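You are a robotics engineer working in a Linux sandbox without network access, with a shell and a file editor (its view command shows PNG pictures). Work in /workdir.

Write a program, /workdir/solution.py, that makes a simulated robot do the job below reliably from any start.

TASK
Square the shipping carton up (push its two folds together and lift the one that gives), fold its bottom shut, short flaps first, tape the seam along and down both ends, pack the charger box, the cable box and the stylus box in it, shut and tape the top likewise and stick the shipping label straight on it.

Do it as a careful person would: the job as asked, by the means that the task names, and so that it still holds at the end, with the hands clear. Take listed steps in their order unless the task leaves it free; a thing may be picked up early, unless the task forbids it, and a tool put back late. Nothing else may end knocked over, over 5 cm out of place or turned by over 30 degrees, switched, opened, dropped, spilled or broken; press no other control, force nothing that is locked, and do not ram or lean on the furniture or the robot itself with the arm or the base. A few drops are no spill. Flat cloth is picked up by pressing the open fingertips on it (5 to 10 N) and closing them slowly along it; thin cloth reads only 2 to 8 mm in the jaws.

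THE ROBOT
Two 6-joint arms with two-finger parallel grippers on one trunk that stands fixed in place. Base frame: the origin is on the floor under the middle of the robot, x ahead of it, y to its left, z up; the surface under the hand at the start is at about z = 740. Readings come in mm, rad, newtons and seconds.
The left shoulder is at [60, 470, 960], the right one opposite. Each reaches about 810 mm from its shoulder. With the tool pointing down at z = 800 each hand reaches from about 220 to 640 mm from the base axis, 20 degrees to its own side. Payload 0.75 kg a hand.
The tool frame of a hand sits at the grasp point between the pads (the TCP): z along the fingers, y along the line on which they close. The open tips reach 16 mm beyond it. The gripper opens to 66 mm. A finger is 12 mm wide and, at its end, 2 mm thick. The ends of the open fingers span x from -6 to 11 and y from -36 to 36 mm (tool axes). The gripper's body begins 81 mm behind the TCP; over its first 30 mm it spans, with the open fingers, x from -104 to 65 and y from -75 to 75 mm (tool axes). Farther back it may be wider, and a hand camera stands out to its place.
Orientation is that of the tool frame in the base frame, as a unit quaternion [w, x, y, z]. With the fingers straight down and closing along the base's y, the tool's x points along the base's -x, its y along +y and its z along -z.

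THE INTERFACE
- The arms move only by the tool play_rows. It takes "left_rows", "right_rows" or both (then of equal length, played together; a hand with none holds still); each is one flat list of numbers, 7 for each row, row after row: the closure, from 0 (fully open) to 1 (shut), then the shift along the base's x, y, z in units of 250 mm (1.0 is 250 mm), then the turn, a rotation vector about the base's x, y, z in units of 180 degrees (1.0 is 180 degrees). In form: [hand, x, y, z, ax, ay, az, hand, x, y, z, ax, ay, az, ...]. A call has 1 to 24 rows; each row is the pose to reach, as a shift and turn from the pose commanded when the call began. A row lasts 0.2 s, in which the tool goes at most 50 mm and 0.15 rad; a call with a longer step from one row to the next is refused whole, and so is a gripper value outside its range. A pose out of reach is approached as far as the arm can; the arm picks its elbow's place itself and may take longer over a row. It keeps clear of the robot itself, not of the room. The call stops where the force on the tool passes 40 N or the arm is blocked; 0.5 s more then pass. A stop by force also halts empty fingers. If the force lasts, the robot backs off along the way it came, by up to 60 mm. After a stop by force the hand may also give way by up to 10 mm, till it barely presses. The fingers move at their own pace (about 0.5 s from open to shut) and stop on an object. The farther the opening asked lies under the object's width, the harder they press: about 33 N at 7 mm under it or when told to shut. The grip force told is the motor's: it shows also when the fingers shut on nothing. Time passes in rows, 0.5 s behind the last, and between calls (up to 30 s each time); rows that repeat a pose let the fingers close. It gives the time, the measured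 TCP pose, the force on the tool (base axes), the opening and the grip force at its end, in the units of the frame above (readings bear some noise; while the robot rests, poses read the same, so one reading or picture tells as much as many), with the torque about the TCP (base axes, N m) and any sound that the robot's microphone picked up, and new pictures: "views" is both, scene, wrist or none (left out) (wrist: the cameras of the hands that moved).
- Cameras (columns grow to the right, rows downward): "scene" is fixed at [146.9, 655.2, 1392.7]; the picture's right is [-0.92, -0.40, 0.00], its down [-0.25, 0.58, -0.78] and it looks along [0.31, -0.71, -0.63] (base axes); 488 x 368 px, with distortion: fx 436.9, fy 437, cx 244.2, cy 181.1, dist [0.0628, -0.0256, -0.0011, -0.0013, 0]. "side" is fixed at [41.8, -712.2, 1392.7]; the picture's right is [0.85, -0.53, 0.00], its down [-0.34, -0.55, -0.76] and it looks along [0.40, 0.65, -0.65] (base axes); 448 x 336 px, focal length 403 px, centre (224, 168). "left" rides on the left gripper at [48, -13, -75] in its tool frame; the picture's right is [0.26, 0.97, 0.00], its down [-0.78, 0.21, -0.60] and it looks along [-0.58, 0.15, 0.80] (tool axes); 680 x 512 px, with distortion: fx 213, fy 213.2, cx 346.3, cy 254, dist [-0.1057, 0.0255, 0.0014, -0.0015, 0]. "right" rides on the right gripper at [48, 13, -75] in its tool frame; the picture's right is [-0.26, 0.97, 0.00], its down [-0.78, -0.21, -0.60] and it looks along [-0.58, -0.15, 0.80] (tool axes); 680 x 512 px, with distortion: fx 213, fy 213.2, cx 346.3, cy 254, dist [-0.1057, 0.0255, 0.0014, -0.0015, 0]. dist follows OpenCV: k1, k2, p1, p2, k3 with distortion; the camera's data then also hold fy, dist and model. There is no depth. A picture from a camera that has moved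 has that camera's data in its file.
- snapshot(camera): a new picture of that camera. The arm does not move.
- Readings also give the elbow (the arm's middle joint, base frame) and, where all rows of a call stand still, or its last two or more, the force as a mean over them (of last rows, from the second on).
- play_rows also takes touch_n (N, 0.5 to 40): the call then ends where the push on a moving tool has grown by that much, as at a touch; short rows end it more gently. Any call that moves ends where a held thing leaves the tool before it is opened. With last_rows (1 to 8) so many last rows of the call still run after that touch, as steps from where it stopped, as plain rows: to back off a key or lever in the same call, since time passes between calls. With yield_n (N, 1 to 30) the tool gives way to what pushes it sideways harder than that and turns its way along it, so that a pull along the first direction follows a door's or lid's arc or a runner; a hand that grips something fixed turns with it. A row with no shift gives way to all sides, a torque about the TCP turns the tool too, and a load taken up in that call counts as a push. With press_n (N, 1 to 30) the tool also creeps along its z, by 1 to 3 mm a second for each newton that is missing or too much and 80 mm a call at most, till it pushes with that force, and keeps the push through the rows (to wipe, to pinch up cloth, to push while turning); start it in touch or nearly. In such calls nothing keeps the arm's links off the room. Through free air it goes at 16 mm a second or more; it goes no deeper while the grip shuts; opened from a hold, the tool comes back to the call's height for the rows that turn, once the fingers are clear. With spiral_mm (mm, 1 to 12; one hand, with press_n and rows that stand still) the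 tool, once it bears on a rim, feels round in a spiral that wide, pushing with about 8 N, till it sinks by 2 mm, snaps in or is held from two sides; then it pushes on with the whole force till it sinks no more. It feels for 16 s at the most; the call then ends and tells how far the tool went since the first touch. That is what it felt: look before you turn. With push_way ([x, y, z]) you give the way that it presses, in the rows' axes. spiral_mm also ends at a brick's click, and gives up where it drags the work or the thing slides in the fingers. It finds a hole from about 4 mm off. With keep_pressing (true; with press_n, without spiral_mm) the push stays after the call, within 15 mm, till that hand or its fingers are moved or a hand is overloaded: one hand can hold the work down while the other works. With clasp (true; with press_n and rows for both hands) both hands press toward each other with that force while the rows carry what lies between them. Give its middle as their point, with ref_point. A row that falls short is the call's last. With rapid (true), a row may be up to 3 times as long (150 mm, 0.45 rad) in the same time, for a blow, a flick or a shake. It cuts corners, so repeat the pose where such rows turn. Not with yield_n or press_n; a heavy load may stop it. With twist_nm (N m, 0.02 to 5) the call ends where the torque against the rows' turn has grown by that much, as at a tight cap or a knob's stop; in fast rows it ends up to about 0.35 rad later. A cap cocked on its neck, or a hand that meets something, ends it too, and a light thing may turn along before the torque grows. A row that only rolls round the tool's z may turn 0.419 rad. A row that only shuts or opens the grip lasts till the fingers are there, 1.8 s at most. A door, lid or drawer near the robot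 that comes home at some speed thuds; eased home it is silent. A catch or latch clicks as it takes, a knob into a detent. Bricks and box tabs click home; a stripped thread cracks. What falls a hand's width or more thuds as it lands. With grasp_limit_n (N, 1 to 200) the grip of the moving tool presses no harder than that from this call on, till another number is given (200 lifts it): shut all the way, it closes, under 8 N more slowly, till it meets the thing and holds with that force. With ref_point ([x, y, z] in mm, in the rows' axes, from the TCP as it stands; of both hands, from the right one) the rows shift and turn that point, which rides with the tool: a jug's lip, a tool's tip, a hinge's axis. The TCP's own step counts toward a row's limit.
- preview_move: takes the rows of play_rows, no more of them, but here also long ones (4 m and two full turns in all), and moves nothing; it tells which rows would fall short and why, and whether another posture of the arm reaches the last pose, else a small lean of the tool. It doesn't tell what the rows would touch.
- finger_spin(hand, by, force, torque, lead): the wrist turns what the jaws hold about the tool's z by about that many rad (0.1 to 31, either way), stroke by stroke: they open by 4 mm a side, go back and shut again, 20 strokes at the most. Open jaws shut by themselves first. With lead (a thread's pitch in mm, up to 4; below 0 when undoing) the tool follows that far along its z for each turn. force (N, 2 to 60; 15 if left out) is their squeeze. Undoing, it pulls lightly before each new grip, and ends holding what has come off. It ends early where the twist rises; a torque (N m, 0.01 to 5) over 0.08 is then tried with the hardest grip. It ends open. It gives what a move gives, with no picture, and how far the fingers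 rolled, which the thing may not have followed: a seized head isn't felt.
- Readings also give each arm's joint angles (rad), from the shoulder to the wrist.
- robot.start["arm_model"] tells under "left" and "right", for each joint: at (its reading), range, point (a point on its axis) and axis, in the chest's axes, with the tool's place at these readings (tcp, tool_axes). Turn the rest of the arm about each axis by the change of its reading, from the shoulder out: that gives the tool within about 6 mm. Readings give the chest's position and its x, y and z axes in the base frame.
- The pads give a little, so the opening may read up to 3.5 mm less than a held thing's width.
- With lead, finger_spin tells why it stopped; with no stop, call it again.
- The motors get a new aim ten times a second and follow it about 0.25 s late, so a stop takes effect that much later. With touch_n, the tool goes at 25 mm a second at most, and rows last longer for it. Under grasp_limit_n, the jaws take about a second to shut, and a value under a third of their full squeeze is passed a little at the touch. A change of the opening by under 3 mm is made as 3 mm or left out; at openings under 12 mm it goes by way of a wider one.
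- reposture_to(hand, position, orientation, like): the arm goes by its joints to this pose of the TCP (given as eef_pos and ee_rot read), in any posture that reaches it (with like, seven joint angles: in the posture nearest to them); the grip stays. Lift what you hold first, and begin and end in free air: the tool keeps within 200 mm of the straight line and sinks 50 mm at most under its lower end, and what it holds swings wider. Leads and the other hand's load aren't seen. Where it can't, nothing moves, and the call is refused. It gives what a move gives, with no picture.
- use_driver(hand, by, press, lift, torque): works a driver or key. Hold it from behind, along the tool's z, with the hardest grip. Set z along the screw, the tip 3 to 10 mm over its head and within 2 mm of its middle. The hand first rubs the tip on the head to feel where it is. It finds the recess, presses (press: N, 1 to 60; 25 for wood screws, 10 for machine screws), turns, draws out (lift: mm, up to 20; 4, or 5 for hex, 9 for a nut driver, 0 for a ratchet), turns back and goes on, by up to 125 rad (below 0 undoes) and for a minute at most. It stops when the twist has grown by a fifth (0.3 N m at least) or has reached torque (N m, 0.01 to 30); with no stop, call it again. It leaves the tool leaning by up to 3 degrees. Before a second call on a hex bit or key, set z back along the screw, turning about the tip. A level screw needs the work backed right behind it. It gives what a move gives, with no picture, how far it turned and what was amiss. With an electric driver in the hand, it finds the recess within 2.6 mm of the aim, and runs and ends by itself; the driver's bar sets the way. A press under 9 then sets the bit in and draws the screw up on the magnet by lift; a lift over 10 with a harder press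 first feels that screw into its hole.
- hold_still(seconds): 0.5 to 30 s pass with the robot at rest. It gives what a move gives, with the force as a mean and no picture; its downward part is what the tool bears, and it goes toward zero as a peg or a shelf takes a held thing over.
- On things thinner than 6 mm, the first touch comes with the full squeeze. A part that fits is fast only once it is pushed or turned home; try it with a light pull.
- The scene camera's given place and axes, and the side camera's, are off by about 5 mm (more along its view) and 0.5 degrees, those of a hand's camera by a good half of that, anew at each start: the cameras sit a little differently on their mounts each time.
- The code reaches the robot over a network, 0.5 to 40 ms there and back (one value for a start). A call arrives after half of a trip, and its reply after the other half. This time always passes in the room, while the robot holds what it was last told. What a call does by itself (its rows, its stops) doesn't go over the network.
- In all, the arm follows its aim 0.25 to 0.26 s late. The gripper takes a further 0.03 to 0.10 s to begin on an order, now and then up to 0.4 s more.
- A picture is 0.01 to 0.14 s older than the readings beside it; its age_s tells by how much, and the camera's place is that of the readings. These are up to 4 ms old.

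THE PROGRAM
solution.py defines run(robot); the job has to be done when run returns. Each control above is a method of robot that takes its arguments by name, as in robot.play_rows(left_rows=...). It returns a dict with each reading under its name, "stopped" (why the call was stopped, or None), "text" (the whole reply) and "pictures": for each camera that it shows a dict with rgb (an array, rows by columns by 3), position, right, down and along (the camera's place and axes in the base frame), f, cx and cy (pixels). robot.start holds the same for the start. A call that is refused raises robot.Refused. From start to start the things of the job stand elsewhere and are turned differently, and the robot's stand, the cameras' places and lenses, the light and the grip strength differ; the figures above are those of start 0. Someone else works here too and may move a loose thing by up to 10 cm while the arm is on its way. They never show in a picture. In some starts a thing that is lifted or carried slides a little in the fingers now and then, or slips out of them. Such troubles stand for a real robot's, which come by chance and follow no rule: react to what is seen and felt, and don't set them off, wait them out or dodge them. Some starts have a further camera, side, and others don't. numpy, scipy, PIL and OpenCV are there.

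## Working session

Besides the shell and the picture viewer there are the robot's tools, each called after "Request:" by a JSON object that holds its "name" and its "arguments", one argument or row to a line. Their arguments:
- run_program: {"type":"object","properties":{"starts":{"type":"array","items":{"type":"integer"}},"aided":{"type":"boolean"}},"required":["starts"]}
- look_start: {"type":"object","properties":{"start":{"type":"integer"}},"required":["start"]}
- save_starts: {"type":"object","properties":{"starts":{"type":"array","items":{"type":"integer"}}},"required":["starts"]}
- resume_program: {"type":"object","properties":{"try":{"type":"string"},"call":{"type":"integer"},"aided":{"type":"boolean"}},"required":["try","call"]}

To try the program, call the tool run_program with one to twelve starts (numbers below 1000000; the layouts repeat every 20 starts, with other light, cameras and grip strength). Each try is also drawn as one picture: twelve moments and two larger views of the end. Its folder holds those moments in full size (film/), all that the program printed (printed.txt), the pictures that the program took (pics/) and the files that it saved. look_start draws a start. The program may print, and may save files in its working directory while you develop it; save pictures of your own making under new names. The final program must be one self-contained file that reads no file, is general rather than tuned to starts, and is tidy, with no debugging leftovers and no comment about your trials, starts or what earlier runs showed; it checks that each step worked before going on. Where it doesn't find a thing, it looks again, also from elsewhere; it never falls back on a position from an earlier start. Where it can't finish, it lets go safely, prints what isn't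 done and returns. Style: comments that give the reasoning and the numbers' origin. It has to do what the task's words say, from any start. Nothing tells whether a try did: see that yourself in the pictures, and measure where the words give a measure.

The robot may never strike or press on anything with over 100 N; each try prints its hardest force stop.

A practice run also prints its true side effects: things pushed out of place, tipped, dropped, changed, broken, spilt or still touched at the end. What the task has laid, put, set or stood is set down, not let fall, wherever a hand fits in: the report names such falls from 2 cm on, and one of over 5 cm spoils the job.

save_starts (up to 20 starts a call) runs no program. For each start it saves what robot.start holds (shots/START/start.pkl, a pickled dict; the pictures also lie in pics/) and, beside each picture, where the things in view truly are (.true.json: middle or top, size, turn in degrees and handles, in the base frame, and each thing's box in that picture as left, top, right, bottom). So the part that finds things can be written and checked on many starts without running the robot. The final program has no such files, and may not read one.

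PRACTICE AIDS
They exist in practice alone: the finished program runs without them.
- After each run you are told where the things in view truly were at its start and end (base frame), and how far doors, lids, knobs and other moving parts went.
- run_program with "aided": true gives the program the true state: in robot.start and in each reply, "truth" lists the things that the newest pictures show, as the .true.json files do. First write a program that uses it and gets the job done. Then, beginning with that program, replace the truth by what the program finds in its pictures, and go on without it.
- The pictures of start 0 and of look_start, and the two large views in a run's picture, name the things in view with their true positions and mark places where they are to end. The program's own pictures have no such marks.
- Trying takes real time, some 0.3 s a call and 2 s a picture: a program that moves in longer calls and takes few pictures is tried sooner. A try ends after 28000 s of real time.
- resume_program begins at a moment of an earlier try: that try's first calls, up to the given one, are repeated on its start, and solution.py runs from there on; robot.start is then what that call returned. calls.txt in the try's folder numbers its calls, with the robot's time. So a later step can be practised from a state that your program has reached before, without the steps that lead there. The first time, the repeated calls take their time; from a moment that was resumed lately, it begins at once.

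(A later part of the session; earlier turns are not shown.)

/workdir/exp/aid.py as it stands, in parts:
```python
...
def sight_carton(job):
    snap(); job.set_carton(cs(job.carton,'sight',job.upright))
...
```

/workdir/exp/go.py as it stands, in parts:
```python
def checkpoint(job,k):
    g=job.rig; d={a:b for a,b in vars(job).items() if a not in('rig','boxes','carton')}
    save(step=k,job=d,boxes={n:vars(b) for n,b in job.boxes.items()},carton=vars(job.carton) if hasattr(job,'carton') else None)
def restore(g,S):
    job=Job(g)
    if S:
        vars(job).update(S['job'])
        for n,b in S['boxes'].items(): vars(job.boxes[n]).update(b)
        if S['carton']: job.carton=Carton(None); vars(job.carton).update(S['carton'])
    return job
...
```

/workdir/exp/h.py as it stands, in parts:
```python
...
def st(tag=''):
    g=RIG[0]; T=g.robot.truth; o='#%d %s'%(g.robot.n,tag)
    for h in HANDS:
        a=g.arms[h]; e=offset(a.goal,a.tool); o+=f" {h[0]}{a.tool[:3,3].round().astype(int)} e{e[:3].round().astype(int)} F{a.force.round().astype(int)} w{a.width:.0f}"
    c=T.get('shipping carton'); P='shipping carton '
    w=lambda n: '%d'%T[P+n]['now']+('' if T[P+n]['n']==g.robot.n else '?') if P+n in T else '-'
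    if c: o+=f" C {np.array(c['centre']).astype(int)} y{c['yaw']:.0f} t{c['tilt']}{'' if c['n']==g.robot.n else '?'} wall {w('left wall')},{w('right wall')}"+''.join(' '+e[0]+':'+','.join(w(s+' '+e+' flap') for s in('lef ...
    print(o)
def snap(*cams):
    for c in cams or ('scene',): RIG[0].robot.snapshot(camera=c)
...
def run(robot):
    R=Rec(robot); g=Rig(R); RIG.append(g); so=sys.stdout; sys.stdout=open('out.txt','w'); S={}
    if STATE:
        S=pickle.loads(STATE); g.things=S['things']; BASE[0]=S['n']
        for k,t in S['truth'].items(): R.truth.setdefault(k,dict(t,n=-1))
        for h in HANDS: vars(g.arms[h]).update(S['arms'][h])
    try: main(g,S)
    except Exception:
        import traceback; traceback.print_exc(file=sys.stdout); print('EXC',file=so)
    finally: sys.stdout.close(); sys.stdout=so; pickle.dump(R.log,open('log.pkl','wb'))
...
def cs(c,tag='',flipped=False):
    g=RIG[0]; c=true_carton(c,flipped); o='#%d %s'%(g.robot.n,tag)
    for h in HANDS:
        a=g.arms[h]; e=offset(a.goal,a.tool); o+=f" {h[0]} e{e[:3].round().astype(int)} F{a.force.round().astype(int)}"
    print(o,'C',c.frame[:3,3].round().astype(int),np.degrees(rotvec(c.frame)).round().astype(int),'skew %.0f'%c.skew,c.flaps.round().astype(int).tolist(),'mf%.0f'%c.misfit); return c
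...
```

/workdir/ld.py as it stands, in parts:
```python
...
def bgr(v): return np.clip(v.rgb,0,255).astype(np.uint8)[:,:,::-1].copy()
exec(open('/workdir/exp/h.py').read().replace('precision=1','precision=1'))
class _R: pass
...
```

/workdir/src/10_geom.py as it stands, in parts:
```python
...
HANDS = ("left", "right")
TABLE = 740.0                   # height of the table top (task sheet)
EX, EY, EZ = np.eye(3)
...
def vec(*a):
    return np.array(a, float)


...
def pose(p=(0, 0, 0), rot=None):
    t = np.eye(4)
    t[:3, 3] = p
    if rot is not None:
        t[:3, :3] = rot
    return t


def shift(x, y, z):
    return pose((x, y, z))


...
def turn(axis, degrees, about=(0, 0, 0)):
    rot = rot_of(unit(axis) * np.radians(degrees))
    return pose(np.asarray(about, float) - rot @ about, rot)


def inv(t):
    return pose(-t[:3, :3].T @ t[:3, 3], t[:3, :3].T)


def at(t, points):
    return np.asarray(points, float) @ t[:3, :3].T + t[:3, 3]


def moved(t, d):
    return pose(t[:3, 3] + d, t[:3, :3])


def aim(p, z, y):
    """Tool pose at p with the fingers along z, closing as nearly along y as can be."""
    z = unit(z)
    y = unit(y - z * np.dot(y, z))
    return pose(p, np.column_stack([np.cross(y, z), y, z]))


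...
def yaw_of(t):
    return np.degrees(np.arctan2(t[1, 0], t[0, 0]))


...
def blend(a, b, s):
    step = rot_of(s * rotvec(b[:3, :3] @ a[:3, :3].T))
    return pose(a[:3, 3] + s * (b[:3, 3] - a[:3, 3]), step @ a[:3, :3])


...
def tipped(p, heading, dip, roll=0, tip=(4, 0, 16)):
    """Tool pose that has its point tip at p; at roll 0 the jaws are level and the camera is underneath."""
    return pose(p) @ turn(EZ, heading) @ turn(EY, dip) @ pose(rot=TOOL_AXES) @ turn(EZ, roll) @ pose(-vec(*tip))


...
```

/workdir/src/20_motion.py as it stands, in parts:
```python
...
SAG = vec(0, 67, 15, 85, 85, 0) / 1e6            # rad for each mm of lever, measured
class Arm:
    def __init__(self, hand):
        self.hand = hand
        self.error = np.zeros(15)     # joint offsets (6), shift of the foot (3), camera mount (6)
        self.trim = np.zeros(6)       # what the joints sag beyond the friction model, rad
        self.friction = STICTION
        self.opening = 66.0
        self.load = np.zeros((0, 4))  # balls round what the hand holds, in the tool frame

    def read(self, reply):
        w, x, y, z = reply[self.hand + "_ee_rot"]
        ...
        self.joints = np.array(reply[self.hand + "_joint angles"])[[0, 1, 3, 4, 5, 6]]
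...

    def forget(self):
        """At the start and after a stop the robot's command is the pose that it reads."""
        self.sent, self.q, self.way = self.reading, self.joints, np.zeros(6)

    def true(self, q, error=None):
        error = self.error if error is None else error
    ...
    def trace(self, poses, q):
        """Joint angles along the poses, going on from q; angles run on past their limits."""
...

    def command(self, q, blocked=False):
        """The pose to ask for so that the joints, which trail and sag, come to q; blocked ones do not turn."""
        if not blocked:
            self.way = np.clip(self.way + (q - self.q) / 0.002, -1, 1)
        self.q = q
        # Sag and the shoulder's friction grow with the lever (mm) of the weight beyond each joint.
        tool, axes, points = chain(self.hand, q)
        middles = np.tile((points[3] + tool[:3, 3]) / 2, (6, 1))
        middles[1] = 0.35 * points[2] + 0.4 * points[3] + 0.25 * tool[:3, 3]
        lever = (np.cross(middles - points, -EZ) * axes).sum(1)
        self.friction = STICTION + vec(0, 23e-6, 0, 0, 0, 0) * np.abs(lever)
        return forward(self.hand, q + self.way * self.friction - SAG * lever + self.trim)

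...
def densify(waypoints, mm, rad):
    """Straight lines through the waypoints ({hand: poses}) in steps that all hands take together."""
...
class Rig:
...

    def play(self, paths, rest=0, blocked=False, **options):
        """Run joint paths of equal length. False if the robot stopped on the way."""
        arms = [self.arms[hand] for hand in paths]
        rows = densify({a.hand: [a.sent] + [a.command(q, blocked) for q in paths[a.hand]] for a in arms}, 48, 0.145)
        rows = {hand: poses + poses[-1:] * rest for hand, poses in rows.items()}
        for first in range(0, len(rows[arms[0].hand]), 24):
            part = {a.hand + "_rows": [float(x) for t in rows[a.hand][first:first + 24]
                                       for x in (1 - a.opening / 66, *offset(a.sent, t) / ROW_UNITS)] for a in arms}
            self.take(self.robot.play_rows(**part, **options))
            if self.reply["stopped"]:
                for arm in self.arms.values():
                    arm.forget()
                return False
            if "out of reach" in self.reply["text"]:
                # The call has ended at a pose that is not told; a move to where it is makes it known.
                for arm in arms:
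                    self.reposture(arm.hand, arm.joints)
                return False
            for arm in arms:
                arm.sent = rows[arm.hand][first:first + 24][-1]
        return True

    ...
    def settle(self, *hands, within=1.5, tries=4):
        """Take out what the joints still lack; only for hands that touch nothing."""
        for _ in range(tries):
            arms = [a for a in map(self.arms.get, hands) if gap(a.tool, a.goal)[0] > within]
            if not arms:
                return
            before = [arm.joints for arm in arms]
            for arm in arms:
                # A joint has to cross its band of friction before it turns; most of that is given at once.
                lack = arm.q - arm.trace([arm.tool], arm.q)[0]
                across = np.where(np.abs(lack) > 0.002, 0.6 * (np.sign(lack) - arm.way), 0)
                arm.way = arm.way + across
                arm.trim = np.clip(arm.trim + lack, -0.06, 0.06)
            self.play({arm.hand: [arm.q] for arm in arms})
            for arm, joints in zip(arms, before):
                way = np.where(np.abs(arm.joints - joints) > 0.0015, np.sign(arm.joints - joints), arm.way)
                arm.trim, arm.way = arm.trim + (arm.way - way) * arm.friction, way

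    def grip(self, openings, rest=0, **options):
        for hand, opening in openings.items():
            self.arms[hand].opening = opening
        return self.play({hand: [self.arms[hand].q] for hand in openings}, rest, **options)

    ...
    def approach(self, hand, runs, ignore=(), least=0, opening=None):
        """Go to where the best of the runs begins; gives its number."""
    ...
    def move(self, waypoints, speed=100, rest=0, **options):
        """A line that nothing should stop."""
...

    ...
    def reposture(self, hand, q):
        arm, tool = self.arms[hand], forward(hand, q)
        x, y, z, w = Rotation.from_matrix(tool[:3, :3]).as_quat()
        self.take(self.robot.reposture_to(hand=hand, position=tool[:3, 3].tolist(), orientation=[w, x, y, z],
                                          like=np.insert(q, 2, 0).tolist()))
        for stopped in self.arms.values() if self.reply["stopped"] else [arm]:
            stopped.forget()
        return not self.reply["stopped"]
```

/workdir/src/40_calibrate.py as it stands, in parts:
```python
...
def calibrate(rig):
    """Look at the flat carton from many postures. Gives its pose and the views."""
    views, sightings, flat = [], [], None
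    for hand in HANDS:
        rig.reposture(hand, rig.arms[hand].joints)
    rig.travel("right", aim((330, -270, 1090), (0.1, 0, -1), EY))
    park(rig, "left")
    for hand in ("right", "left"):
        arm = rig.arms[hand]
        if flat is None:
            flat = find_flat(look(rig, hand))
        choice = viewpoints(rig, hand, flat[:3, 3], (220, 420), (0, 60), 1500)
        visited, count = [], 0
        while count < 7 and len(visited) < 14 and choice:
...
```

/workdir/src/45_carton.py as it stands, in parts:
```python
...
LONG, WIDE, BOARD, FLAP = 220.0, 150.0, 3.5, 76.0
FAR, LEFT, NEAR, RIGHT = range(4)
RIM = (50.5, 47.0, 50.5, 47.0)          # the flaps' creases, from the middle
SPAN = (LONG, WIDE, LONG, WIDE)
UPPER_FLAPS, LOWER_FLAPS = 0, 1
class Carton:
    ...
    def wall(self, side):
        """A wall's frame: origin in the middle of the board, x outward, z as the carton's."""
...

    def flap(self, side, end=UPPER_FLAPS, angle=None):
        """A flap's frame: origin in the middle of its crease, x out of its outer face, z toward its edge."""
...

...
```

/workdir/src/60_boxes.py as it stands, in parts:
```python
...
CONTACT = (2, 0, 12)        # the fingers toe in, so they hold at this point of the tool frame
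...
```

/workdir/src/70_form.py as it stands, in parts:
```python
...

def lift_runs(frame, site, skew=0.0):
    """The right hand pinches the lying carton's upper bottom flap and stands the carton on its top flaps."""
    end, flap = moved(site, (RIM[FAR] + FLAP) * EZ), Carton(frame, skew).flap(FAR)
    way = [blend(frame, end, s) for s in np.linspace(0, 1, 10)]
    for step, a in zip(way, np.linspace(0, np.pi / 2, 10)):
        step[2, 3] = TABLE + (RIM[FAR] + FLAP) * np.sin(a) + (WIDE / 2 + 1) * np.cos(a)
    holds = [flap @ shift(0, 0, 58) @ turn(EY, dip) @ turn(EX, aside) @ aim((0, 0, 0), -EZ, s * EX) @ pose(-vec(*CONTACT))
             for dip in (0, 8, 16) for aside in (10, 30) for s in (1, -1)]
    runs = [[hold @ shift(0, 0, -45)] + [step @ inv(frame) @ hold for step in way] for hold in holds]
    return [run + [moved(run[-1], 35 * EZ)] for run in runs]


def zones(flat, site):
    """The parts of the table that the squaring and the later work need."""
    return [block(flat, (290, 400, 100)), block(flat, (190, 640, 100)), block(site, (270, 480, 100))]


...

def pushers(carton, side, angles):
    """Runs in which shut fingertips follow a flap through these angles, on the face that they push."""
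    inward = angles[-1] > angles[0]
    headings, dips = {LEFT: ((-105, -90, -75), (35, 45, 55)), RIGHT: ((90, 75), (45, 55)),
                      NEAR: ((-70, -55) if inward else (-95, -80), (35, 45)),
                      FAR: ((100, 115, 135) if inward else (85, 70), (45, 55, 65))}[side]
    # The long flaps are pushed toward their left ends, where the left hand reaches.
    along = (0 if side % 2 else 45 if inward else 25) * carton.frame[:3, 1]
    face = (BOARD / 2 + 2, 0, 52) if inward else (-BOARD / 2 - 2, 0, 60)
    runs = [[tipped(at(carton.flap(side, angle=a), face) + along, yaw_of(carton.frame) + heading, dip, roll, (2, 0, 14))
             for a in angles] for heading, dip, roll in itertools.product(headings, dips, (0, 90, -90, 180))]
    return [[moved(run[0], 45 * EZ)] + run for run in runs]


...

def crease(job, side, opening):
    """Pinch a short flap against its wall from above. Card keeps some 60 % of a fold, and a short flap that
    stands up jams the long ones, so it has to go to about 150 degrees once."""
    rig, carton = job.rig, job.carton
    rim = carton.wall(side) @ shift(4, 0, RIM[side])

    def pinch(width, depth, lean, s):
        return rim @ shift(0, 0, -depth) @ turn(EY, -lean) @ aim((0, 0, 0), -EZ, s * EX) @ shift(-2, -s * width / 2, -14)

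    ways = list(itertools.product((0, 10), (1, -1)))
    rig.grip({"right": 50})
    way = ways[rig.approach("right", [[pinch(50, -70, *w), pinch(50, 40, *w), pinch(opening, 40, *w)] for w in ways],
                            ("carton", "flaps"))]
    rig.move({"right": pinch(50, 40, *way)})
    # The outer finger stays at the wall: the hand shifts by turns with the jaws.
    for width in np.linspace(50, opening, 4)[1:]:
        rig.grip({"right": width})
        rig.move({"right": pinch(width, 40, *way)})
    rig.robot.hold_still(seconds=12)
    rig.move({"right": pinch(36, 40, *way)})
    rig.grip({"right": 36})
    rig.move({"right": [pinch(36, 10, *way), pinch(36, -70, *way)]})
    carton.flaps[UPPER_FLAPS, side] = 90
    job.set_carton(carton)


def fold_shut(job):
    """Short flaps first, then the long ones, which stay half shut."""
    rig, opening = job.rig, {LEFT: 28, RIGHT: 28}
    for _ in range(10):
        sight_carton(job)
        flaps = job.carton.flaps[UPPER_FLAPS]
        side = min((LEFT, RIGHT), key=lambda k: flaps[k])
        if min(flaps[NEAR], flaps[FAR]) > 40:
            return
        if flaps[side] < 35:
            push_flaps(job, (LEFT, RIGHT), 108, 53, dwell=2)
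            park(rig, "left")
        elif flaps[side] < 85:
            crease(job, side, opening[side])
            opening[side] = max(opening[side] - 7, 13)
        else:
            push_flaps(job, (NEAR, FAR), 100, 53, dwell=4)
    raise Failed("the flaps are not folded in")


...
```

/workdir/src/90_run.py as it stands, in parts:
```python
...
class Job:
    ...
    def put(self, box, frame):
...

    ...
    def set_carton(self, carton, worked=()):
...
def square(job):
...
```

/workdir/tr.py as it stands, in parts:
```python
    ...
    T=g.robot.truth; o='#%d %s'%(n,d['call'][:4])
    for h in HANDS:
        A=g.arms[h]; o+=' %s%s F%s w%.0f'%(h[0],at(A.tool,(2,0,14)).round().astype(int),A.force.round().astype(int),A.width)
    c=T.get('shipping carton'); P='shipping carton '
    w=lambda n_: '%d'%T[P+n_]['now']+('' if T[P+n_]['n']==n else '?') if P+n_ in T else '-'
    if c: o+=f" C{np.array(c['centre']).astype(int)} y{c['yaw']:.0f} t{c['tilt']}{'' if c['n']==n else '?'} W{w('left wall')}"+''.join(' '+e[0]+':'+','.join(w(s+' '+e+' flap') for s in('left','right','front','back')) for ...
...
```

```bash
cd /workdir && python3 - <<'E'
import re
p='src/20_motion.py'; s=open(p).read()
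s=s.replace('''        self.trim = np.zeros(6)       # what the joints sag beyond the friction model, rad
''','')
s=s.replace('''    def forget(self):
        """At the start and after a stop the robot's command is the pose that it reads."""
        self.sent, self.q, self.way = self.reading, self.joints, np.zeros(6)
''','''    def forget(self):
        """At the start and after a stop the rows count from the command that holds the arm where it is."""
        self.q, self.way = self.joints, np.zeros(6)
        self.sent = self.command(self.q)
''')
s=s.replace('''    def command(self, q, blocked=False):''','''    def command(self, q, blocked=False, trim=0):''')
s=s.replace("- SAG * lever + self.trim)","- SAG * lever + trim)")
s=s.replace('''    def play(self, paths, rest=0, blocked=False, **options):
        """Run joint paths of equal length. False if the robot stopped on the way."""
        arms = [self.arms[hand] for hand in paths]
        rows = densify({a.hand: [a.sent] + [a.command(q, blocked) for q in paths[a.hand]] for a in arms}, 48, 0.145)
''','''    def play(self, paths, rest=0, blocked=False, **options):
        """Run joint paths of equal length. False if the robot stopped on the way."""
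        return self.send({hand: [self.arms[hand].command(q, blocked) for q in paths[hand]] for hand in paths}, rest, **options)

    def send(self, commands, rest=0, **options):
        arms = [self.arms[hand] for hand in commands]
        rows = densify({arm.hand: [arm.sent] + commands[arm.hand] for arm in arms}, 48, 0.145)
''')
a=s.index('            before = [arm.joints for arm in arms]'); b=s.index('    def grip(')
s=s[:a]+'''            before, commands = [arm.joints for arm in arms], {}
            for arm in arms:
                # A joint has to cross its band of friction before it turns; most of that is given at once.
                lack = arm.q - arm.trace([arm.tool], arm.q)[0]
                arm.way = arm.way + np.where(np.abs(lack) > 0.002, 0.6 * (np.sign(lack) - arm.way), 0)
                commands[arm.hand] = [arm.command(arm.q, trim=lack)]
            if not self.send(commands):
                return
            for arm, joints in zip(arms, before):
                # Rows are relative, so counting from the plain command keeps the correction for later moves.
                arm.way = np.where(np.abs(arm.joints - joints) > 0.0015, np.sign(arm.joints - joints), arm.way)
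                arm.sent = arm.command(arm.q)

'''+s[b:]
s=s.replace('''            stopped.forget()
        return not''','''            stopped.forget()
        arm.sent = arm.reading
        return not''')
open(p,'w').write(s)
p='src/40_calibrate.py'; s=open(p).read()
s=s.replace('''    for hand in HANDS:
        rig.reposture(hand, rig.arms[hand].joints)
''','')
open(p,'w').write(s)

p='src/70_form.py'; s=open(p).read()
a=s.index('def pushers('); b=s.index('def crease(')
s=s[:a]+'''def pushers(cartons, side, angles):
    """Runs in which the fingertips follow a flap through these angles, on the face that they push."""
    inward = angles[-1] > angles[0]
    headings, dips = {LEFT: ((-90,), (35, 45, 55)), RIGHT: ((90,), (45, 55)),
                      NEAR: ((-70, -55) if inward else (-95, -80), (35, 45)),
                      FAR: ((100, 115, 135) if inward else (85, 70), (45, 55, 65))}[side]
    rolls = (0, 180) if side % 2 else (0, 90, -90, 180)
    # The long flaps are pushed toward their left ends, where the left hand reaches.
    along = 0 if side % 2 else 45 if inward else 25
    face = (BOARD / 2 + 2, 0, 58) if inward else (-BOARD / 2 - 2, 0, 60)
    runs = [[tipped(at(c.flap(side, angle=a), face) + along * c.frame[:3, 1], yaw_of(c.frame) + c.skew + heading,
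                    dip, roll, (2, 0, 14)) for c, a in zip(cartons, angles)]
            for heading, dip, roll in itertools.product(headings, dips, rolls)]
    return [[moved(run[0], 45 * EZ)] + run for run in runs]


def push_flaps(job, sides, angle, rest, dwell=0):
    """Two opposite flaps at once, so that the light carton stays put. They come to rest at about rest degrees.
    Pushed at its ends, a skew carton would fold flat again: there the open jaws keep the end walls from turning,
    and draw them square as soon as they bear."""
    rig, carton, ends = job.rig, job.carton, LEFT in sides
    now = carton.flaps[UPPER_FLAPS, list(sides)]
    angles = np.linspace(now.min() - 15 if angle > 0 else now.max() + 20, angle, 14)
    goal = moved(job.site, (carton.frame[2, 3] - TABLE) * EZ) if ends else carton.frame
    squared = np.interp(angles - now.max(), (10, 50), (0, 1)) * ends
    cartons = [Carton(blend(carton.frame, goal, s), carton.skew * (1 - s)) for s in squared]
    rig.grip(dict.fromkeys(HANDS, 66 * ends))
    job.set_carton(carton, sides)
    runs = {}
    for hand, side in zip(HANDS, sides):
        options = pushers(cartons, side, angles)
        runs[hand] = options[rig.approach(hand, options, ("carton", "flaps", "worked flaps", "arm"), -8)]
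    rig.move({hand: run[1] for hand, run in runs.items()})
    for k in range(2,15,2):
        rig.move({hand: run[k:k+2] for hand, run in runs.items()}, 70); cs(carton,'%d'%angles[min(k,13)],job.upright)
    rig.robot.hold_still(seconds=dwell)
    back = int(np.argmin(np.abs(angles - (rest - 25 * np.sign(angle))))) + 1
    rig.move({hand: run[:back - 1:-1] + [moved(run[back], 60 * EZ)] for hand, run in runs.items()}, 90)
    carton.frame, carton.skew = cartons[-1].frame, cartons[-1].skew
    carton.flaps[UPPER_FLAPS, list(sides)] = rest
    job.set_carton(carton)


'''+s[b:]
open(p,'w').write(s)
p='exp/h.py'; s=open(p).read()
s=s.replace("        for h in HANDS: vars(g.arms[h]).update(S['arms'][h])\n","        for h in HANDS:\n            vars(g.arms[h]).update(S['arms'][h])\n            if 'trim' in S['arms'][h]: del g.arms[h].trim; g.arms[h].sent=g.arms[h].command(g.arms[h].q)\n")
open(p,'w').write(s)
E
./go 5 runs/051_start13/state_160.pkl
```

```text
(no output)
```

Request:
{"name": "resume_program", "arguments": {
  "try": "051_start13",
  "call": 160,
  "aided": true
}}

```text
start 13: the program ran to its end; ended at 306 s after 15 calls; force stops 2, the hardest at 40 N; side effects: ship carton left bottom is still touched; ship carton back bottom is still touched; ship carton right bottom is still touched; ship carton front bottom is still touched; picture: runs/053_start13/film.png
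truly, at the start (base frame, mm): shipping carton middle [425.0, -175.0, 742.0], turned -90.0 degrees; charger box middle [427.0, 10.0, 758.0], turned 13.0 degrees; shipping carton inside top [380.0, -175.0, 818.0], turned -90.0 degrees; cable box middle [434.0, 150.0, 752.0], turned 140.0 degrees; stylus box middle [329.0, 128.0, 751.0], turned 106.0 degrees; shipping label middle [535.0, 95.0, 815.0], turned -90.0 degrees; shipping carton left bottom flap middle [340.0, -140.0, 748.0], turned to 0.0 degrees (shut 90.0, open 0.0); shipping carton front bottom flap middle [336.0, -175.0, 742.0], turned to 0.0 degrees (shut 90.0, open 0.0); shipping carton left wall middle [425.0, -140.0, 748.0], turned to 2.0 degrees (shut 90.0, open 0.0); shipping carton back bottom flap middle [336.0, -325.0, 751.0], turned to 0.0 degrees (shut 90.0, open 0.0); shipping carton back wall middle [425.0, -325.0, 751.0], turned to 178.0 degrees (shut 90.0, open 0.0); shipping carton right bottom flap middle [340.0, -360.0, 744.0], turned to -0.0 degrees (shut 90.0, open 0.0); shipping carton left top flap middle [510.0, -140.0, 748.0], turned to 0.0 degrees (shut 90.0, open 0.0); shipping carton front top flap middle [514.0, -175.0, 742.0], turned to 0.0 degrees (shut 90.0, open 0.0); shipping carton right wall middle [425.0, -360.0, 744.0], turned to 2.0 degrees (shut 90.0, open 0.0); shipping carton back top flap middle [514.0, -325.0, 751.0], turned to 0.0 degrees (shut 90.0, open 0.0)
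truly, at the end (base frame, mm): shipping carton middle [282.0, -198.0, 866.0], turned -47.0 degrees; charger box middle [378.0, 238.0, 758.0], turned 44.0 degrees; shipping carton inside top [338.0, -146.0, 911.0], turned -47.0 degrees; cable box middle [434.0, 150.0, 752.0], turned 140.0 degrees; stylus box middle [280.0, 201.0, 751.0], turned 90.0 degrees; shipping label middle [535.0, 95.0, 815.0], turned -90.0 degrees; shipping carton right bottom flap middle [434.0, -286.0, 947.0], turned to 26.1 degrees (shut 90.0, open 0.0); shipping carton left bottom flap middle [275.0, -152.0, 948.0], turned to 23.6 degrees (shut 90.0, open 0.0); shipping carton back bottom flap middle [439.0, -231.0, 952.0], turned to -25.5 degrees (shut 90.0, open 0.0); shipping carton front bottom flap middle [272.0, -207.0, 953.0], turned to -20.8 degrees (shut 90.0, open 0.0); shipping carton right wall middle [429.0, -302.0, 866.0], turned to 28.7 degrees (shut 90.0, open 0.0); shipping carton left wall middle [280.0, -138.0, 866.0], turned to 28.7 degrees (shut 90.0, open 0.0); shipping carton back wall middle [427.0, -242.0, 866.0], turned to 151.2 degrees (shut 90.0, open 0.0); shipping carton right top flap middle [429.0, -302.0, 782.0], turned to -0.0 degrees (shut 90.0, open 0.0); shipping carton left top flap middle [280.0, -138.0, 782.0], turned to 0.0 degrees (shut 90.0, open 0.0); shipping carton back top flap middle [429.0, -241.0, 778.0], turned to -2.6 degrees (shut 90.0, open 0.0)
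truly, parts that move: shipping carton left bottom flap turns from 90 (shut) to 0 (open) degrees: 0 at the start, 0 to 23.6 on the way, 23.6 at the end; shipping carton front bottom flap turns from 90 (shut) to 0 (open) degrees: 0 at the start, -20.8 to 0.1 on the way, -20.8 at the end; shipping carton left wall turns from 90 (shut) to 0 (open) degrees: 2 at the start, 2 to 135 on the way, 28.7 at the end; shipping carton back bottom flap turns from 90 (shut) to 0 (open) degrees: 0 at the start, -25.5 to 0 on the way, -25.5 at the end; shipping carton back wall turns from 90 (shut) to 0 (open) degrees: 178 at the start, 45 to 178 on the way, 151.2 at the end; shipping carton right bottom flap turns from 90 (shut) to 0 (open) degrees: -0 at the start, -0 to 28.3 on the way, 26.1 at the end; shipping carton left top flap turns from 90 (shut) to 0 (open) degrees: 0 at the start, 0 to 0 on the way, 0 at the end; shipping carton front top flap turns from 90 (shut) to 0 (open) degrees: 0 at the start, -2.9 to 0.7 on the way, -2.9 at the end
EXC
```

```bash
cd /workdir && ./o
```

```text
runs/053_start13
== 4 folding the bottom shut
#2 sight l e[ 0  0 12] F[ 3 -2 -2] r e[-4 13  1] F[-8 -4 -8] C [ 340 -190  866] [ 0  0 14] skew -11 [[-1, 0, 0, 0], [1, 0, 0, 0]] mf1
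   approach left 1 of 6 gap 127 [ 1.   0.3  1.6 -2.3 -0.6 -1.2]
   approach right 2 of 4 gap 139 [ 0.1 -0.1  1.9  0.6  1.3 -1.7]
#11 3 l e[ 0  1 -1] F[-6 13  1] r e[ 1 -1  0] F[-11  -4  -1] C [ 340 -190  866] [ 0  0 14] skew -12 [[-1, 6, 0, 6], [1, 0, 1, 0]] mf1
#12 22 l e[-2 -1  0] F[-8 15  2] r e[ 2 -1  0] F[-9 -5 -3] C [ 343 -198  866] [ 0  0 39] skew -35 [[-2, 7, -2, 7], [1, 0, 1, 0]] mf1
#13 41 l e[-7 -2  4] F[-12  22   4] r e[ 5 -5  4] F[ -4 -12   6] C [ 346 -211  866] [ 0  0 41] skew -49 [[-12, 17, -12, 18], [1, 0, -3, 0]] mf1
#14 60 l e[-6 -2 14] F[-15  29   9] r e[ 12 -10  10] F[ 10 -14  18] C [ 350 -217  866] [ 0  0 42] skew -59 [[-25, 23, -20, 28], [-4, 0, 0, 0]] mf1
  #15 STOP stopped in row 2 (left hand): the force on the tool passed its limit at 40 N (the readings are from after the stop); the commanded pose is now the measured one
Traceback (most recent call last):
  File "solution.py", line 1607, in run
    try: main(g,S)
         ~~~~^^^^^
  File "solution.py", line 1664, in main
    t=time.process_time(); print('==',k,STEPS[k][0]); STEPS[k][1](job); print('   cpu %.0f'%(time.process_time()-t),end=' '); checkpoint(job,k+1)
                                                      ~~~~~~~~~~~^^^^^
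  File "solution.py", line 1158, in fold_shut
    push_flaps(job, (LEFT, RIGHT), 108, 53, dwell=2)
    ~~~~~~~~~~^^^^^^^^^^^^^^^^^^^^^^^^^^^^^^^^^^^^^^
  File "solution.py", line 1113, in push_flaps
    rig.move({hand: run[k:k+2] for hand, run in runs.items()}, 70); cs(carton,'%d'%angles[min(k,13)],job.upright)
    ~~~~~~~~^^^^^^^^^^^^^^^^^^^^^^^^^^^^^^^^^^^^^^^^^^^^^^^^^^^^^^
  File "solution.py", line 454, in move
    raise Failed("a move was stopped (%s)" % (self.reply["stopped"] or "out of reach"))
<run_path>.Failed: a move was stopped (stopped in row 2 (left hand): the force on the tool passed its limit at 40 N (the readings are from after the stop); the commanded pose is now the measured one)
```

```bash
cd /workdir
cat > exp/x2.py <<'E'
def nudge(job,top):
    rig=job.rig; c=job.carton; far=c.wall(FAR)
    def state(s):
        k=Carton(np.eye(4),s); return Carton(far@inv(k.wall(FAR)),s)
    P=lambda s,d,r: tipped(at(state(s).wall(LEFT),(BOARD/2+2,52,20)),yaw_of(c.frame)-80,d,r,(2,0,14))
    runs=[[P(s,d,r) for s in (c.skew-12,top)] for d in(25,35) for r in(0,90,-90,180)]
    rig.grip({'left':0}); run=runs[rig.approach('left',runs,('carton','flaps'))]
    rig.move({'left':run[1]},50); cs(c,'pushed %d'%top); rig.robot.hold_still(seconds=3)
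    rig.move({'left':run[0]},50); cs(c,'released')
def main(g,S):
    job=restore(g,S); snap(); square(job)
    rig=g; runs = lift_runs(job.carton.frame, job.site, job.carton.skew)
    rig.grip({"right": 24})
    run = runs[rig.approach("right", runs, ("carton", "flaps"))]
    rig.move({"right": run[1]}); rig.settle("right"); rig.grip({"right": 0}); rig.move({"right": run[2:-1]})
    job.set_carton(Carton(moved(job.site, (RIM[FAR] + FLAP) * EZ), job.carton.skew)); sight_carton(job); checkpoint(job,3)
    for top in(5,15,30): nudge(job,top)
    rig.grip({"right": 24}); rig.move({"right": run[-1]}); sight_carton(job); rig.robot.hold_still(seconds=15); sight_carton(job); checkpoint(job,4)
E
sed -i 's/50, rest=20); st(.134.)/50); rig.robot.hold_still(seconds=25); st("134")/' src/70_form.py; MORE=exp/x2.py ./go 5 runs/048_start13/state_102.pkl
```

```text
(no output)
```

Request:
{"name": "resume_program", "arguments": {
  "try": "048_start13",
  "call": 102,
  "aided": true
}}

```text
start 13: the program ran to its end; ended at 314 s after 56 calls; force stops 0; side effects: ship carton back bottom is still touched; picture: runs/054_start13/film.png
truly, at the start (base frame, mm): shipping carton middle [425.0, -175.0, 742.0], turned -90.0 degrees; charger box middle [427.0, 10.0, 758.0], turned 13.0 degrees; shipping carton inside top [380.0, -175.0, 818.0], turned -90.0 degrees; cable box middle [434.0, 150.0, 752.0], turned 140.0 degrees; stylus box middle [329.0, 128.0, 751.0], turned 106.0 degrees; shipping label middle [535.0, 95.0, 815.0], turned -90.0 degrees; shipping carton left bottom flap middle [340.0, -140.0, 748.0], turned to 0.0 degrees (shut 90.0, open 0.0); shipping carton front bottom flap middle [336.0, -175.0, 742.0], turned to 0.0 degrees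 (shut 90.0, open 0.0); shipping carton left wall middle [425.0, -140.0, 748.0], turned to 2.0 degrees (shut 90.0, open 0.0); shipping carton back bottom flap middle [336.0, -325.0, 751.0], turned to 0.0 degrees (shut 90.0, open 0.0); shipping carton back wall middle [425.0, -325.0, 751.0], turned to 178.0 degrees (shut 90.0, open 0.0); shipping carton right bottom flap middle [340.0, -360.0, 744.0], turned to -0.0 degrees (shut 90.0, open 0.0); shipping carton left top flap middle [510.0, -140.0, 748.0], turned to 0.0 degrees (shut 90.0, open 0.0); shipping carton front top flap middle [514.0, -175.0, 742.0], turned to 0.0 degrees (shut 90.0, open 0.0); shipping carton right wall middle [425.0, -360.0, 744.0], turned to 2.0 degrees (shut 90.0, open 0.0); shipping carton back top flap middle [514.0, -325.0, 751.0], turned to 0.0 degrees (shut 90.0, open 0.0)
truly, at the end (base frame, mm): shipping carton middle [255.0, -245.0, 905.0], turned -80.0 degrees; charger box middle [378.0, 238.0, 758.0], turned 44.0 degrees; shipping carton inside top [339.0, -231.0, 931.0], turned -80.0 degrees; cable box middle [434.0, 150.0, 752.0], turned 140.0 degrees; stylus box middle [280.0, 201.0, 751.0], turned 90.0 degrees; shipping label middle [535.0, 95.0, 815.0], turned -90.0 degrees; shipping carton back bottom flap middle [423.0, -211.0, 956.0], turned to -2.2 degrees (shut 90.0, open 0.0); shipping carton left wall middle [309.0, -119.0, 889.0], turned to 91.8 degrees (shut 90.0, open 0.0); shipping carton left bottom flap middle [328.0, -117.0, 972.0], turned to -0.0 degrees (shut 90.0, open 0.0); shipping carton back wall middle [401.0, -214.0, 870.0], turned to 88.2 degrees (shut 90.0, open 0.0); shipping carton left top flap middle [289.0, -122.0, 806.0], turned to -0.0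 degrees (shut 90.0, open 0.0); shipping carton right bottom flap middle [367.0, -337.0, 969.0], turned to 0.0 degrees (shut 90.0, open 0.0); shipping carton front bottom flap middle [275.0, -243.0, 992.0], turned to 0.1 degrees (shut 90.0, open 0.0); shipping carton right wall middle [348.0, -340.0, 886.0], turned to 91.8 degrees (shut 90.0, open 0.0); shipping carton back top flap middle [381.0, -216.0, 784.0], turned to 0.0 degrees (shut 90.0, open 0.0); shipping carton front top flap middle [235.0, -248.0, 819.0], turned to 0.6 degrees (shut 90.0, open 0.0)
truly, parts that move: shipping carton left bottom flap turns from 90 (shut) to 0 (open) degrees: 0 at the start, 0 to 0 on the way, -0 at the end; shipping carton front bottom flap turns from 90 (shut) to 0 (open) degrees: 0 at the start, 0 to 0.1 on the way, 0.1 at the end; shipping carton left wall turns from 90 (shut) to 0 (open) degrees: 2 at the start, 2 to 135 on the way, 91.8 at the end; shipping carton back bottom flap turns from 90 (shut) to 0 (open) degrees: 0 at the start, -2.2 to 0 on the way, -2.2 at the end; shipping carton back wall turns from 90 (shut) to 0 (open) degrees: 178 at the start, 45 to 178 on the way, 88.2 at the end; shipping carton right bottom flap turns from 90 (shut) to 0 (open) degrees: -0 at the start, -0 to -0 on the way, 0 at the end; shipping carton left top flap turns from 90 (shut) to 0 (open) degrees: 0 at the start, 0 to 0 on the way, -0 at the end; shipping carton front top flap turns from 90 (shut) to 0 (open) degrees: 0 at the start, 0 to 0.6 on the way, 0.6 at the end
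EXC
```

```bash
cd /workdir && ./o
```

```text
runs/054_start13
   approach left 0 of 4 gap 46 [ 0.9  0.8  1.3 -2.2 -0.6  0.2]
   approach right 0 of 2 gap 13 [-0.2  0.3  2.1  0.6  1.  -0.6]
   pushed [  -4.2 -184.3   11.1] up 12.1 apart 367.7
   lifted [   3.  -172.    62.8] apart 361.6
#28 23 l[409 -73 751] e[15  8  5] F[-8 23 12] w0 r[ 405 -421  834] e[  3 -10   0] F[-3 -8 -5] w66 C [ 409 -193  742] y-92 t0 wall 23,23 b:0,0,0,0 t:0,0,0?,0
#29 90 l[404 -70 751] e[10  4  5] F[10 -6 -7] w0 r[ 406 -289  931] e[4 0 5] F[ 4 -2 11] w65 C [ 405 -192  743] y-91 t1 wall 92,92 b:0,0,0,0 t:0,0,0?,0
#32 134 l[394  78 882] e[0 0 0] F[ 8 -7 -6] w0 r[ 405 -172  880] e[3 1 3] F[-8 -6  3] w66 C [ 404 -192  742] y-90 t0 wall 135,135 b:0,0,0,0 t:0?,0,0,0
#34 sight l e[0 1 4] F[ 2 -2 -3] r e[0 0 0] F[-2  2 -8] C [ 401 -206  818] [  0 -90   0] skew -8 [[0, 0, 0, 0], [0, 0, 0, 0]] mf1
   approach right 9 of 12 gap 8 [ 1.6  0.2  2.6 -1.6  1.3  1.2]
#44 sight l e[0 1 6] F[ 1 -1 -3] r e[-2  1 -1] F[-16  -8  -7] C [ 324 -211  888] [-1 14 10] skew -12 [[-2, 0, 0, 0], [0, 0, 0, 0]] mf1
saved at 146
   approach left 0 of 8 gap 70 [ 1.2  0.4  2.  -0.1 -0.3  0. ]
#48 pushed 5 l e[-1  0  0] F[-3 13  1] r e[0 1 0] F[-9 -5 -4] C [ 329 -233  888] [ 0 13 10] skew 5 [[-2, 0, 0, 0], [0, 0, 1, 0]] mf1
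#50 released l e[-1 -1 -1] F[  4 -13  -5] r e[0 1 0] F[-6 -4 -2] C [ 328 -229  888] [ 0 13 10] skew 2 [[-2, 0, 0, 0], [0, 0, 1, 0]] mf1
   approach left 0 of 8 gap 70 [ 1.2  0.4  2.  -0.1 -0.3  0. ]
#53 pushed 15 l e[-1  0  1] F[-5 14  2] r e[0 1 0] F[-5 -3 -2] C [ 333 -245  887] [-1 13 10] skew 14 [[-2, 0, 0, 0], [0, 0, 1, 0]] mf1
#55 released l e[-1 -1  0] F[  3 -13  -5] r e[1 1 0] F[-4 -1 -1] C [ 328 -230  888] [ 0 13 10] skew 2 [[-2, 0, 0, 0], [0, 0, 1, 0]] mf1
   approach left 0 of 8 gap -inf None
Traceback (most recent call last):
  File "solution.py", line 1607, in run
    try: main(g,S)
         ~~~~^^^^^
  File "solution.py", line 1682, in main
    for top in(5,15,30): nudge(job,top)
                         ~~~~~^^^^^^^^^
  File "solution.py", line 1672, in nudge
    rig.grip({'left':0}); run=runs[rig.approach('left',runs,('carton','flaps'))]
                                   ~~~~~~~~~~~~^^^^^^^^^^^^^^^^^^^^^^^^^^^^^^^^
  File "solution.py", line 446, in approach
    raise Failed("the %s hand has no room" % hand)
<run_path>.Failed: the left hand has no room
```

```bash
cd /workdir
python3 - <<'E'
p='src/70_form.py'; s=open(p).read()
s=s.replace('''50); rig.robot.hold_still(seconds=25); st("134")''','''50, rest=20); st("134")''')
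a=s.index('def lift_runs('); b=s.index('def zones(')
s=s[:a]+'''def flap_hold(carton, dip, aside, s):
    """The right hand's pinch on the far flap."""
    return (carton.flap(FAR) @ shift(0, 0, 58) @ turn(EY, dip) @ turn(EX, aside) @ aim((0, 0, 0), -EZ, s * EX)
            @ pose(-vec(*CONTACT)))


def lift_runs(frame, site, skew=0.0):
    """The right hand pinches the lying carton's upper bottom flap and stands the carton on its top flaps."""
    steps = np.linspace(0, 1, 10)
    way = [blend(frame, moved(site, STANDING * EZ), s) for s in steps]
    for step, a in zip(way, steps * np.pi / 2):
        step[2, 3] = TABLE + STANDING * np.sin(a) + (WIDE / 2 + 1) * np.cos(a)
    # The hand dips to clear the robot's platform; the flap then turns in line with the fingers.
    runs = [[flap_hold(Carton(f, skew), dip * max(1 - 3 * s, 0), aside, side) for f, s in zip(way, steps)]
            for dip in (0, 8, 16) for aside in (10, 30) for side in (1, -1)]
    return [[run[0] @ shift(0, 0, -45)] + run + [moved(run[-1], 35 * EZ)] for run in runs]


'''+s[b:]
s=s.replace('''    job.set_carton(Carton(moved(job.site, (RIM[FAR] + FLAP) * EZ), job.carton.skew))
''','''    job.set_carton(Carton(moved(job.site, STANDING * EZ), job.carton.skew))


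def true_up(job):
    """Friction in the creases keeps the walls wherever they are put within some 12 degrees of square. The right
    hand holds the far wall at the site while the left one pushes the near wall till the corners are right."""
    rig, carton = job.rig, job.carton
    far = Carton(moved(job.site, STANDING * EZ)).wall(FAR)

    def placed(skew):
        return Carton(far @ inv(Carton(np.eye(4), skew).wall(FAR)), skew)

    runs = [[hold @ shift(0, 0, -50), hold, flap_hold(placed(carton.skew), 0, aside, s)]
            for aside in (10, 30) for s in (1, -1) for hold in [flap_hold(carton, 0, aside, s)]]
    rig.grip({"left": 0, "right": 40})
    _, hold, there = runs[rig.approach("right", runs, ("carton", "flaps"))]
    rig.move({"right": hold})
    rig.grip({"right": 0})
    rig.move({"right": there}, 60)
    rig.settle("right")
    job.set_carton(placed(carton.skew))
    runs = [[tipped(at(placed(skew).wall(LEFT), (BOARD / 2 + 2, 52, 20)), yaw_of(job.site) - 80, dip, roll, (2, 0, 14))
             for skew in (carton.skew - 14, 1)] for dip in (25, 35, 45) for roll in (0, 90, -90, 180)]
    clear, square_ = runs[rig.approach("left", runs, ("carton", "flaps"))]
    rig.move({"left": [square_, square_, clear]}, 50)
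    rig.grip({"right": 16})
    rig.move({"right": there @ shift(0, 0, -50)})
    job.set_carton(placed(0))
''')
s=s.replace('''        if flaps[side] < 35:
''','''        if flaps[side] < 35 and not job.upright and abs(job.carton.skew) > 3.5:
            true_up(job)
        elif flaps[side] < 35:
''')
s=s.replace('''    Pushed at its ends, a skew carton would fold flat again: there the open jaws keep the end walls from turning,
    and draw them square as soon as they bear."""''','''    At the ends the jaws are open, which keeps the carton from turning away."""''')
s=s.replace('''    goal = moved(job.site, (carton.frame[2, 3] - TABLE) * EZ) if ends else carton.frame
    squared = np.interp(angles - now.max(), (10, 50), (0, 1)) * ends
    cartons = [Carton(blend(carton.frame, goal, s), carton.skew * (1 - s)) for s in squared]
''','')
s=s.replace("pushers(cartons, side, angles)","pushers(carton, side, angles)")
s=s.replace('''    runs = [[tipped(at(c.flap(side, angle=a), face) + along * c.frame[:3, 1], yaw_of(c.frame) + c.skew + heading,
                    dip, roll, (2, 0, 14)) for c, a in zip(cartons, angles)]
            for heading, dip, roll in itertools.product(headings, dips, rolls)]''','''    runs = [[tipped(at(carton.flap(side, angle=a), face) + along * carton.frame[:3, 1],
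                    yaw_of(carton.frame) + carton.skew + heading, dip, roll, (2, 0, 14)) for a in angles]
            for heading, dip, roll in itertools.product(headings, dips, rolls)]''')
s=s.replace("    carton.frame, carton.skew = cartons[-1].frame, cartons[-1].skew\n","")
open(p,'w').write(s)
p='src/45_carton.py'; s=open(p).read()
s=s.replace("SPAN = (","STANDING = RIM[FAR] + FLAP               # the middle's height while it stands on its open flaps\nSPAN = (")
open(p,'w').write(s)
E
./go 5 runs/051_start13/state_148.pkl
```

```text
(no output)
```

Request:
{"name": "resume_program", "arguments": {
  "try": "051_start13",
  "call": 148,
  "aided": true
}}

```text
start 13: the program ran to its end; ended at 372 s after 80 calls; force stops 1, the hardest at 40 N; side effects: none; picture: runs/055_start13/film.png
truly, at the start (base frame, mm): shipping carton middle [425.0, -175.0, 742.0], turned -90.0 degrees; charger box middle [427.0, 10.0, 758.0], turned 13.0 degrees; shipping carton inside top [380.0, -175.0, 818.0], turned -90.0 degrees; cable box middle [434.0, 150.0, 752.0], turned 140.0 degrees; stylus box middle [329.0, 128.0, 751.0], turned 106.0 degrees; shipping label middle [535.0, 95.0, 815.0], turned -90.0 degrees; shipping carton left bottom flap middle [340.0, -140.0, 748.0], turned to 0.0 degrees (shut 90.0, open 0.0); shipping carton front bottom flap middle [336.0, -175.0, 742.0], turned to 0.0 degrees (shut 90.0, open 0.0); shipping carton left wall middle [425.0, -140.0, 748.0], turned to 2.0 degrees (shut 90.0, open 0.0); shipping carton back bottom flap middle [336.0, -325.0, 751.0], turned to 0.0 degrees (shut 90.0, open 0.0); shipping carton back wall middle [425.0, -325.0, 751.0], turned to 178.0 degrees (shut 90.0, open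 0.0); shipping carton right bottom flap middle [340.0, -360.0, 744.0], turned to -0.0 degrees (shut 90.0, open 0.0); shipping carton left top flap middle [510.0, -140.0, 748.0], turned to 0.0 degrees (shut 90.0, open 0.0); shipping carton front top flap middle [514.0, -175.0, 742.0], turned to 0.0 degrees (shut 90.0, open 0.0); shipping carton right wall middle [425.0, -360.0, 744.0], turned to 2.0 degrees (shut 90.0, open 0.0); shipping carton back top flap middle [514.0, -325.0, 751.0], turned to 0.0 degrees (shut 90.0, open 0.0)
truly, at the end (base frame, mm): shipping carton middle [323.0, -91.0, 866.0], turned -46.0 degrees; charger box middle [378.0, 238.0, 758.0], turned 44.0 degrees; shipping carton inside top [378.0, -38.0, 911.0], turned -46.0 degrees; cable box middle [434.0, 150.0, 752.0], turned 140.0 degrees; stylus box middle [280.0, 201.0, 751.0], turned 90.0 degrees; shipping label middle [535.0, 95.0, 815.0], turned -90.0 degrees; shipping carton right bottom flap middle [465.0, -129.0, 951.0], turned to -0.4 degrees (shut 90.0, open 0.0); shipping carton front bottom flap middle [331.0, -84.0, 954.0], turned to 15.6 degrees (shut 90.0, open 0.0); shipping carton right wall middle [465.0, -129.0, 866.0], turned to 79.2 degrees (shut 90.0, open 0.0); shipping carton back bottom flap middle [451.0, -6.0, 955.0], turned to -0.9 degrees (shut 90.0, open 0.0); shipping carton right top flap middle [465.0, -129.0, 781.0], turned to -0.8 degrees (shut 90.0, open 0.0); shipping carton front top flap middle [326.0, -89.0, 778.0], turned to 5.0 degrees (shut 90.0, open 0.0); shipping carton left bottom flap middle [309.0, 32.0, 951.0], turned to -0.4 degrees (shut 90.0, open 0.0); shipping carton back wall middle [451.0, -6.0, 866.0], turned to 100.8 degrees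 (shut 90.0, open 0.0); shipping carton left wall middle [309.0, 32.0, 866.0], turned to 79.2 degrees (shut 90.0, open 0.0); red tape gun middle [449.0, -586.0, 769.0], turned 10.0 degrees
truly, parts that move: shipping carton left bottom flap turns from 90 (shut) to 0 (open) degrees: 0 at the start, -10.9 to 1.7 on the way, -0.4 at the end; shipping carton front bottom flap turns from 90 (shut) to 0 (open) degrees: 0 at the start, 0 to 22.4 on the way, 15.6 at the end; shipping carton left wall turns from 90 (shut) to 0 (open) degrees: 2 at the start, 2 to 135 on the way, 79.2 at the end; shipping carton back bottom flap turns from 90 (shut) to 0 (open) degrees: 0 at the start, -4.5 to 2.8 on the way, -0.9 at the end; shipping carton back wall turns from 90 (shut) to 0 (open) degrees: 178 at the start, 45 to 178 on the way, 100.8 at the end; shipping carton right bottom flap turns from 90 (shut) to 0 (open) degrees: -0 at the start, -0.4 to 7 on the way, -0.4 at the end; shipping carton left top flap turns from 90 (shut) to 0 (open) degrees: 0 at the start, -0.4 to 0.8 on the way, -0.4 at the end; shipping carton front top flap turns from 90 (shut) to 0 (open) degrees: 0 at the start, 0 to 17.8 on the way, 5 at the end
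EXC
```

```bash
cd /workdir && ./o
```

```text
runs/055_start13
== 3 standing it up
   approach right 9 of 12 gap 8 [ 1.7  0.2  2.6 -1.5  1.3  1.2]
   cpu 0 saved at 164
== 4 folding the bottom shut
#17 sight l e[ 0  0 12] F[ 3 -2 -2] r e[ 0  1 -1] F[-1 -1 -8] C [ 410 -204  887] [  2 -27   7] skew -8 [[-1, 0, 0, 0], [0, 0, 0, 0]] mf1
   approach right 1 of 4 gap 187 [ 0.7 -0.1  1.7 -0.1  1.1 -1.1]
   approach left 0 of 12 gap 54 [ 1.2  0.4  2.  -0.2 -0.4  0.1]
#36 sight l e[-1  0  1] F[  3 -10  -5] r e[ 0 -2 -2] F[-1 -1 -9] C [ 481 -182  866] [0 0 5] skew -6 [[-1, -1, 17, 0], [0, 1, 4, -1]] mf1
   approach right 2 of 4 gap 136 [0.3 0.7 0.6 0.5 1.7 1.8]
   approach left 0 of 12 gap 54 [ 1.2  0.5  2.  -0.2 -0.4  0.1]
#56 sight l e[0 0 0] F[  4 -10  -6] r e[1 0 0] F[-2 -1 -8] C [ 356 -206  866] [0 0 8] skew -2 [[0, -1, 17, 0], [-1, 1, 5, 0]] mf1
   approach left 2 of 6 gap 136 [ 1.   0.4  1.3  0.4  0.8 -0.7]
   approach right 3 of 4 gap 141 [ 0.  -0.1  1.9  0.6  1.4  1.3]
#69 2 l e[2 4 0] F[-10  21  -2] r e[ 1 -4  0] F[ 2 -5 -4] C [ 355 -205  866] [0 0 9] skew -3 [[0, 2, 17, 3], [-1, 1, 5, -1]] mf1
#70 22 l e[2 3 1] F[-9 17 -3] r e[ 1 -2 -1] F[ 3 -2  5] C [ 328 -214  866] [ 0  0 45] skew -38 [[-2, -8, 16, 7], [0, 0, 5, -1]] mf2
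#71 41 l e[1 1 6] F[-11  18  -2] r e[ 2 -1 -1] F[ 4 -2  6] C [ 344 -210  866] [ 0  0 70] skew -42 [[0, -8, 15, 3], [0, 1, 4, -1]] mf3
#72 60 l e[ 4  1 20] F[-6 17  7] r e[ 1 -2 -1] F[ 3 -2  6] C [ 350 -208  866] [ 0  0 76] skew -53 [[-1, -8, 13, 4], [-2, 1, 3, -1]] mf4
#73 79 l e[ 7 -1 36] F[-2 12 14] r e[ 2 -2 -1] F[ 5 -2  5] C [ 353 -209  866] [ 0  0 80] skew -60 [[-3, -10, 13, 4], [-4, 1, 2, -1]] mf4
#74 98 l e[ 8 -3 55] F[ 5  0 26] r e[ 2 -1  2] F[ 2 -4 10] C [ 354 -210  866] [ 0  0 81] skew -63 [[-4, -10, 14, 2], [-7, 1, 2, -1]] mf4
#75 108 l e[ 9 -6 63] F[ 9 -8 31] r e[ 3  1 10] F[-2 -4 20] C [ 355 -211  866] [ 0  0 82] skew -64 [[-4, -11, 14, 2], [-8, 1, 2, -1]] mf4
#79 sight l e[1 1 1] F[ 8 -3  4] r e[ 0 -1  0] F[ 1  1 -5] C [387 -49 866] [ 0  0 44] skew -11 [[-1, 0, 16, 0], [-1, 1, 5, -1]] mf2
   approach right 0 of 4 gap -inf None
Traceback (most recent call last):
  File "solution.py", line 1638, in run
    try: main(g,S)
         ~~~~^^^^^
  File "solution.py", line 1695, in main
    t=time.process_time(); print('==',k,STEPS[k][0]); STEPS[k][1](job); print('   cpu %.0f'%(time.process_time()-t),end=' '); checkpoint(job,k+1)
                                                      ~~~~~~~~~~~^^^^^
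  File "solution.py", line 1187, in fold_shut
    true_up(job)
    ~~~~~~~^^^^^
  File "solution.py", line 1096, in true_up
    _, hold, there = runs[rig.approach("right", runs, ("carton", "flaps"))]
                          ~~~~~~~~~~~~^^^^^^^^^^^^^^^^^^^^^^^^^^^^^^^^^^^^
  File "solution.py", line 446, in approach
    raise Failed("the %s hand has no room" % hand)
<run_path>.Failed: the right hand has no room
```

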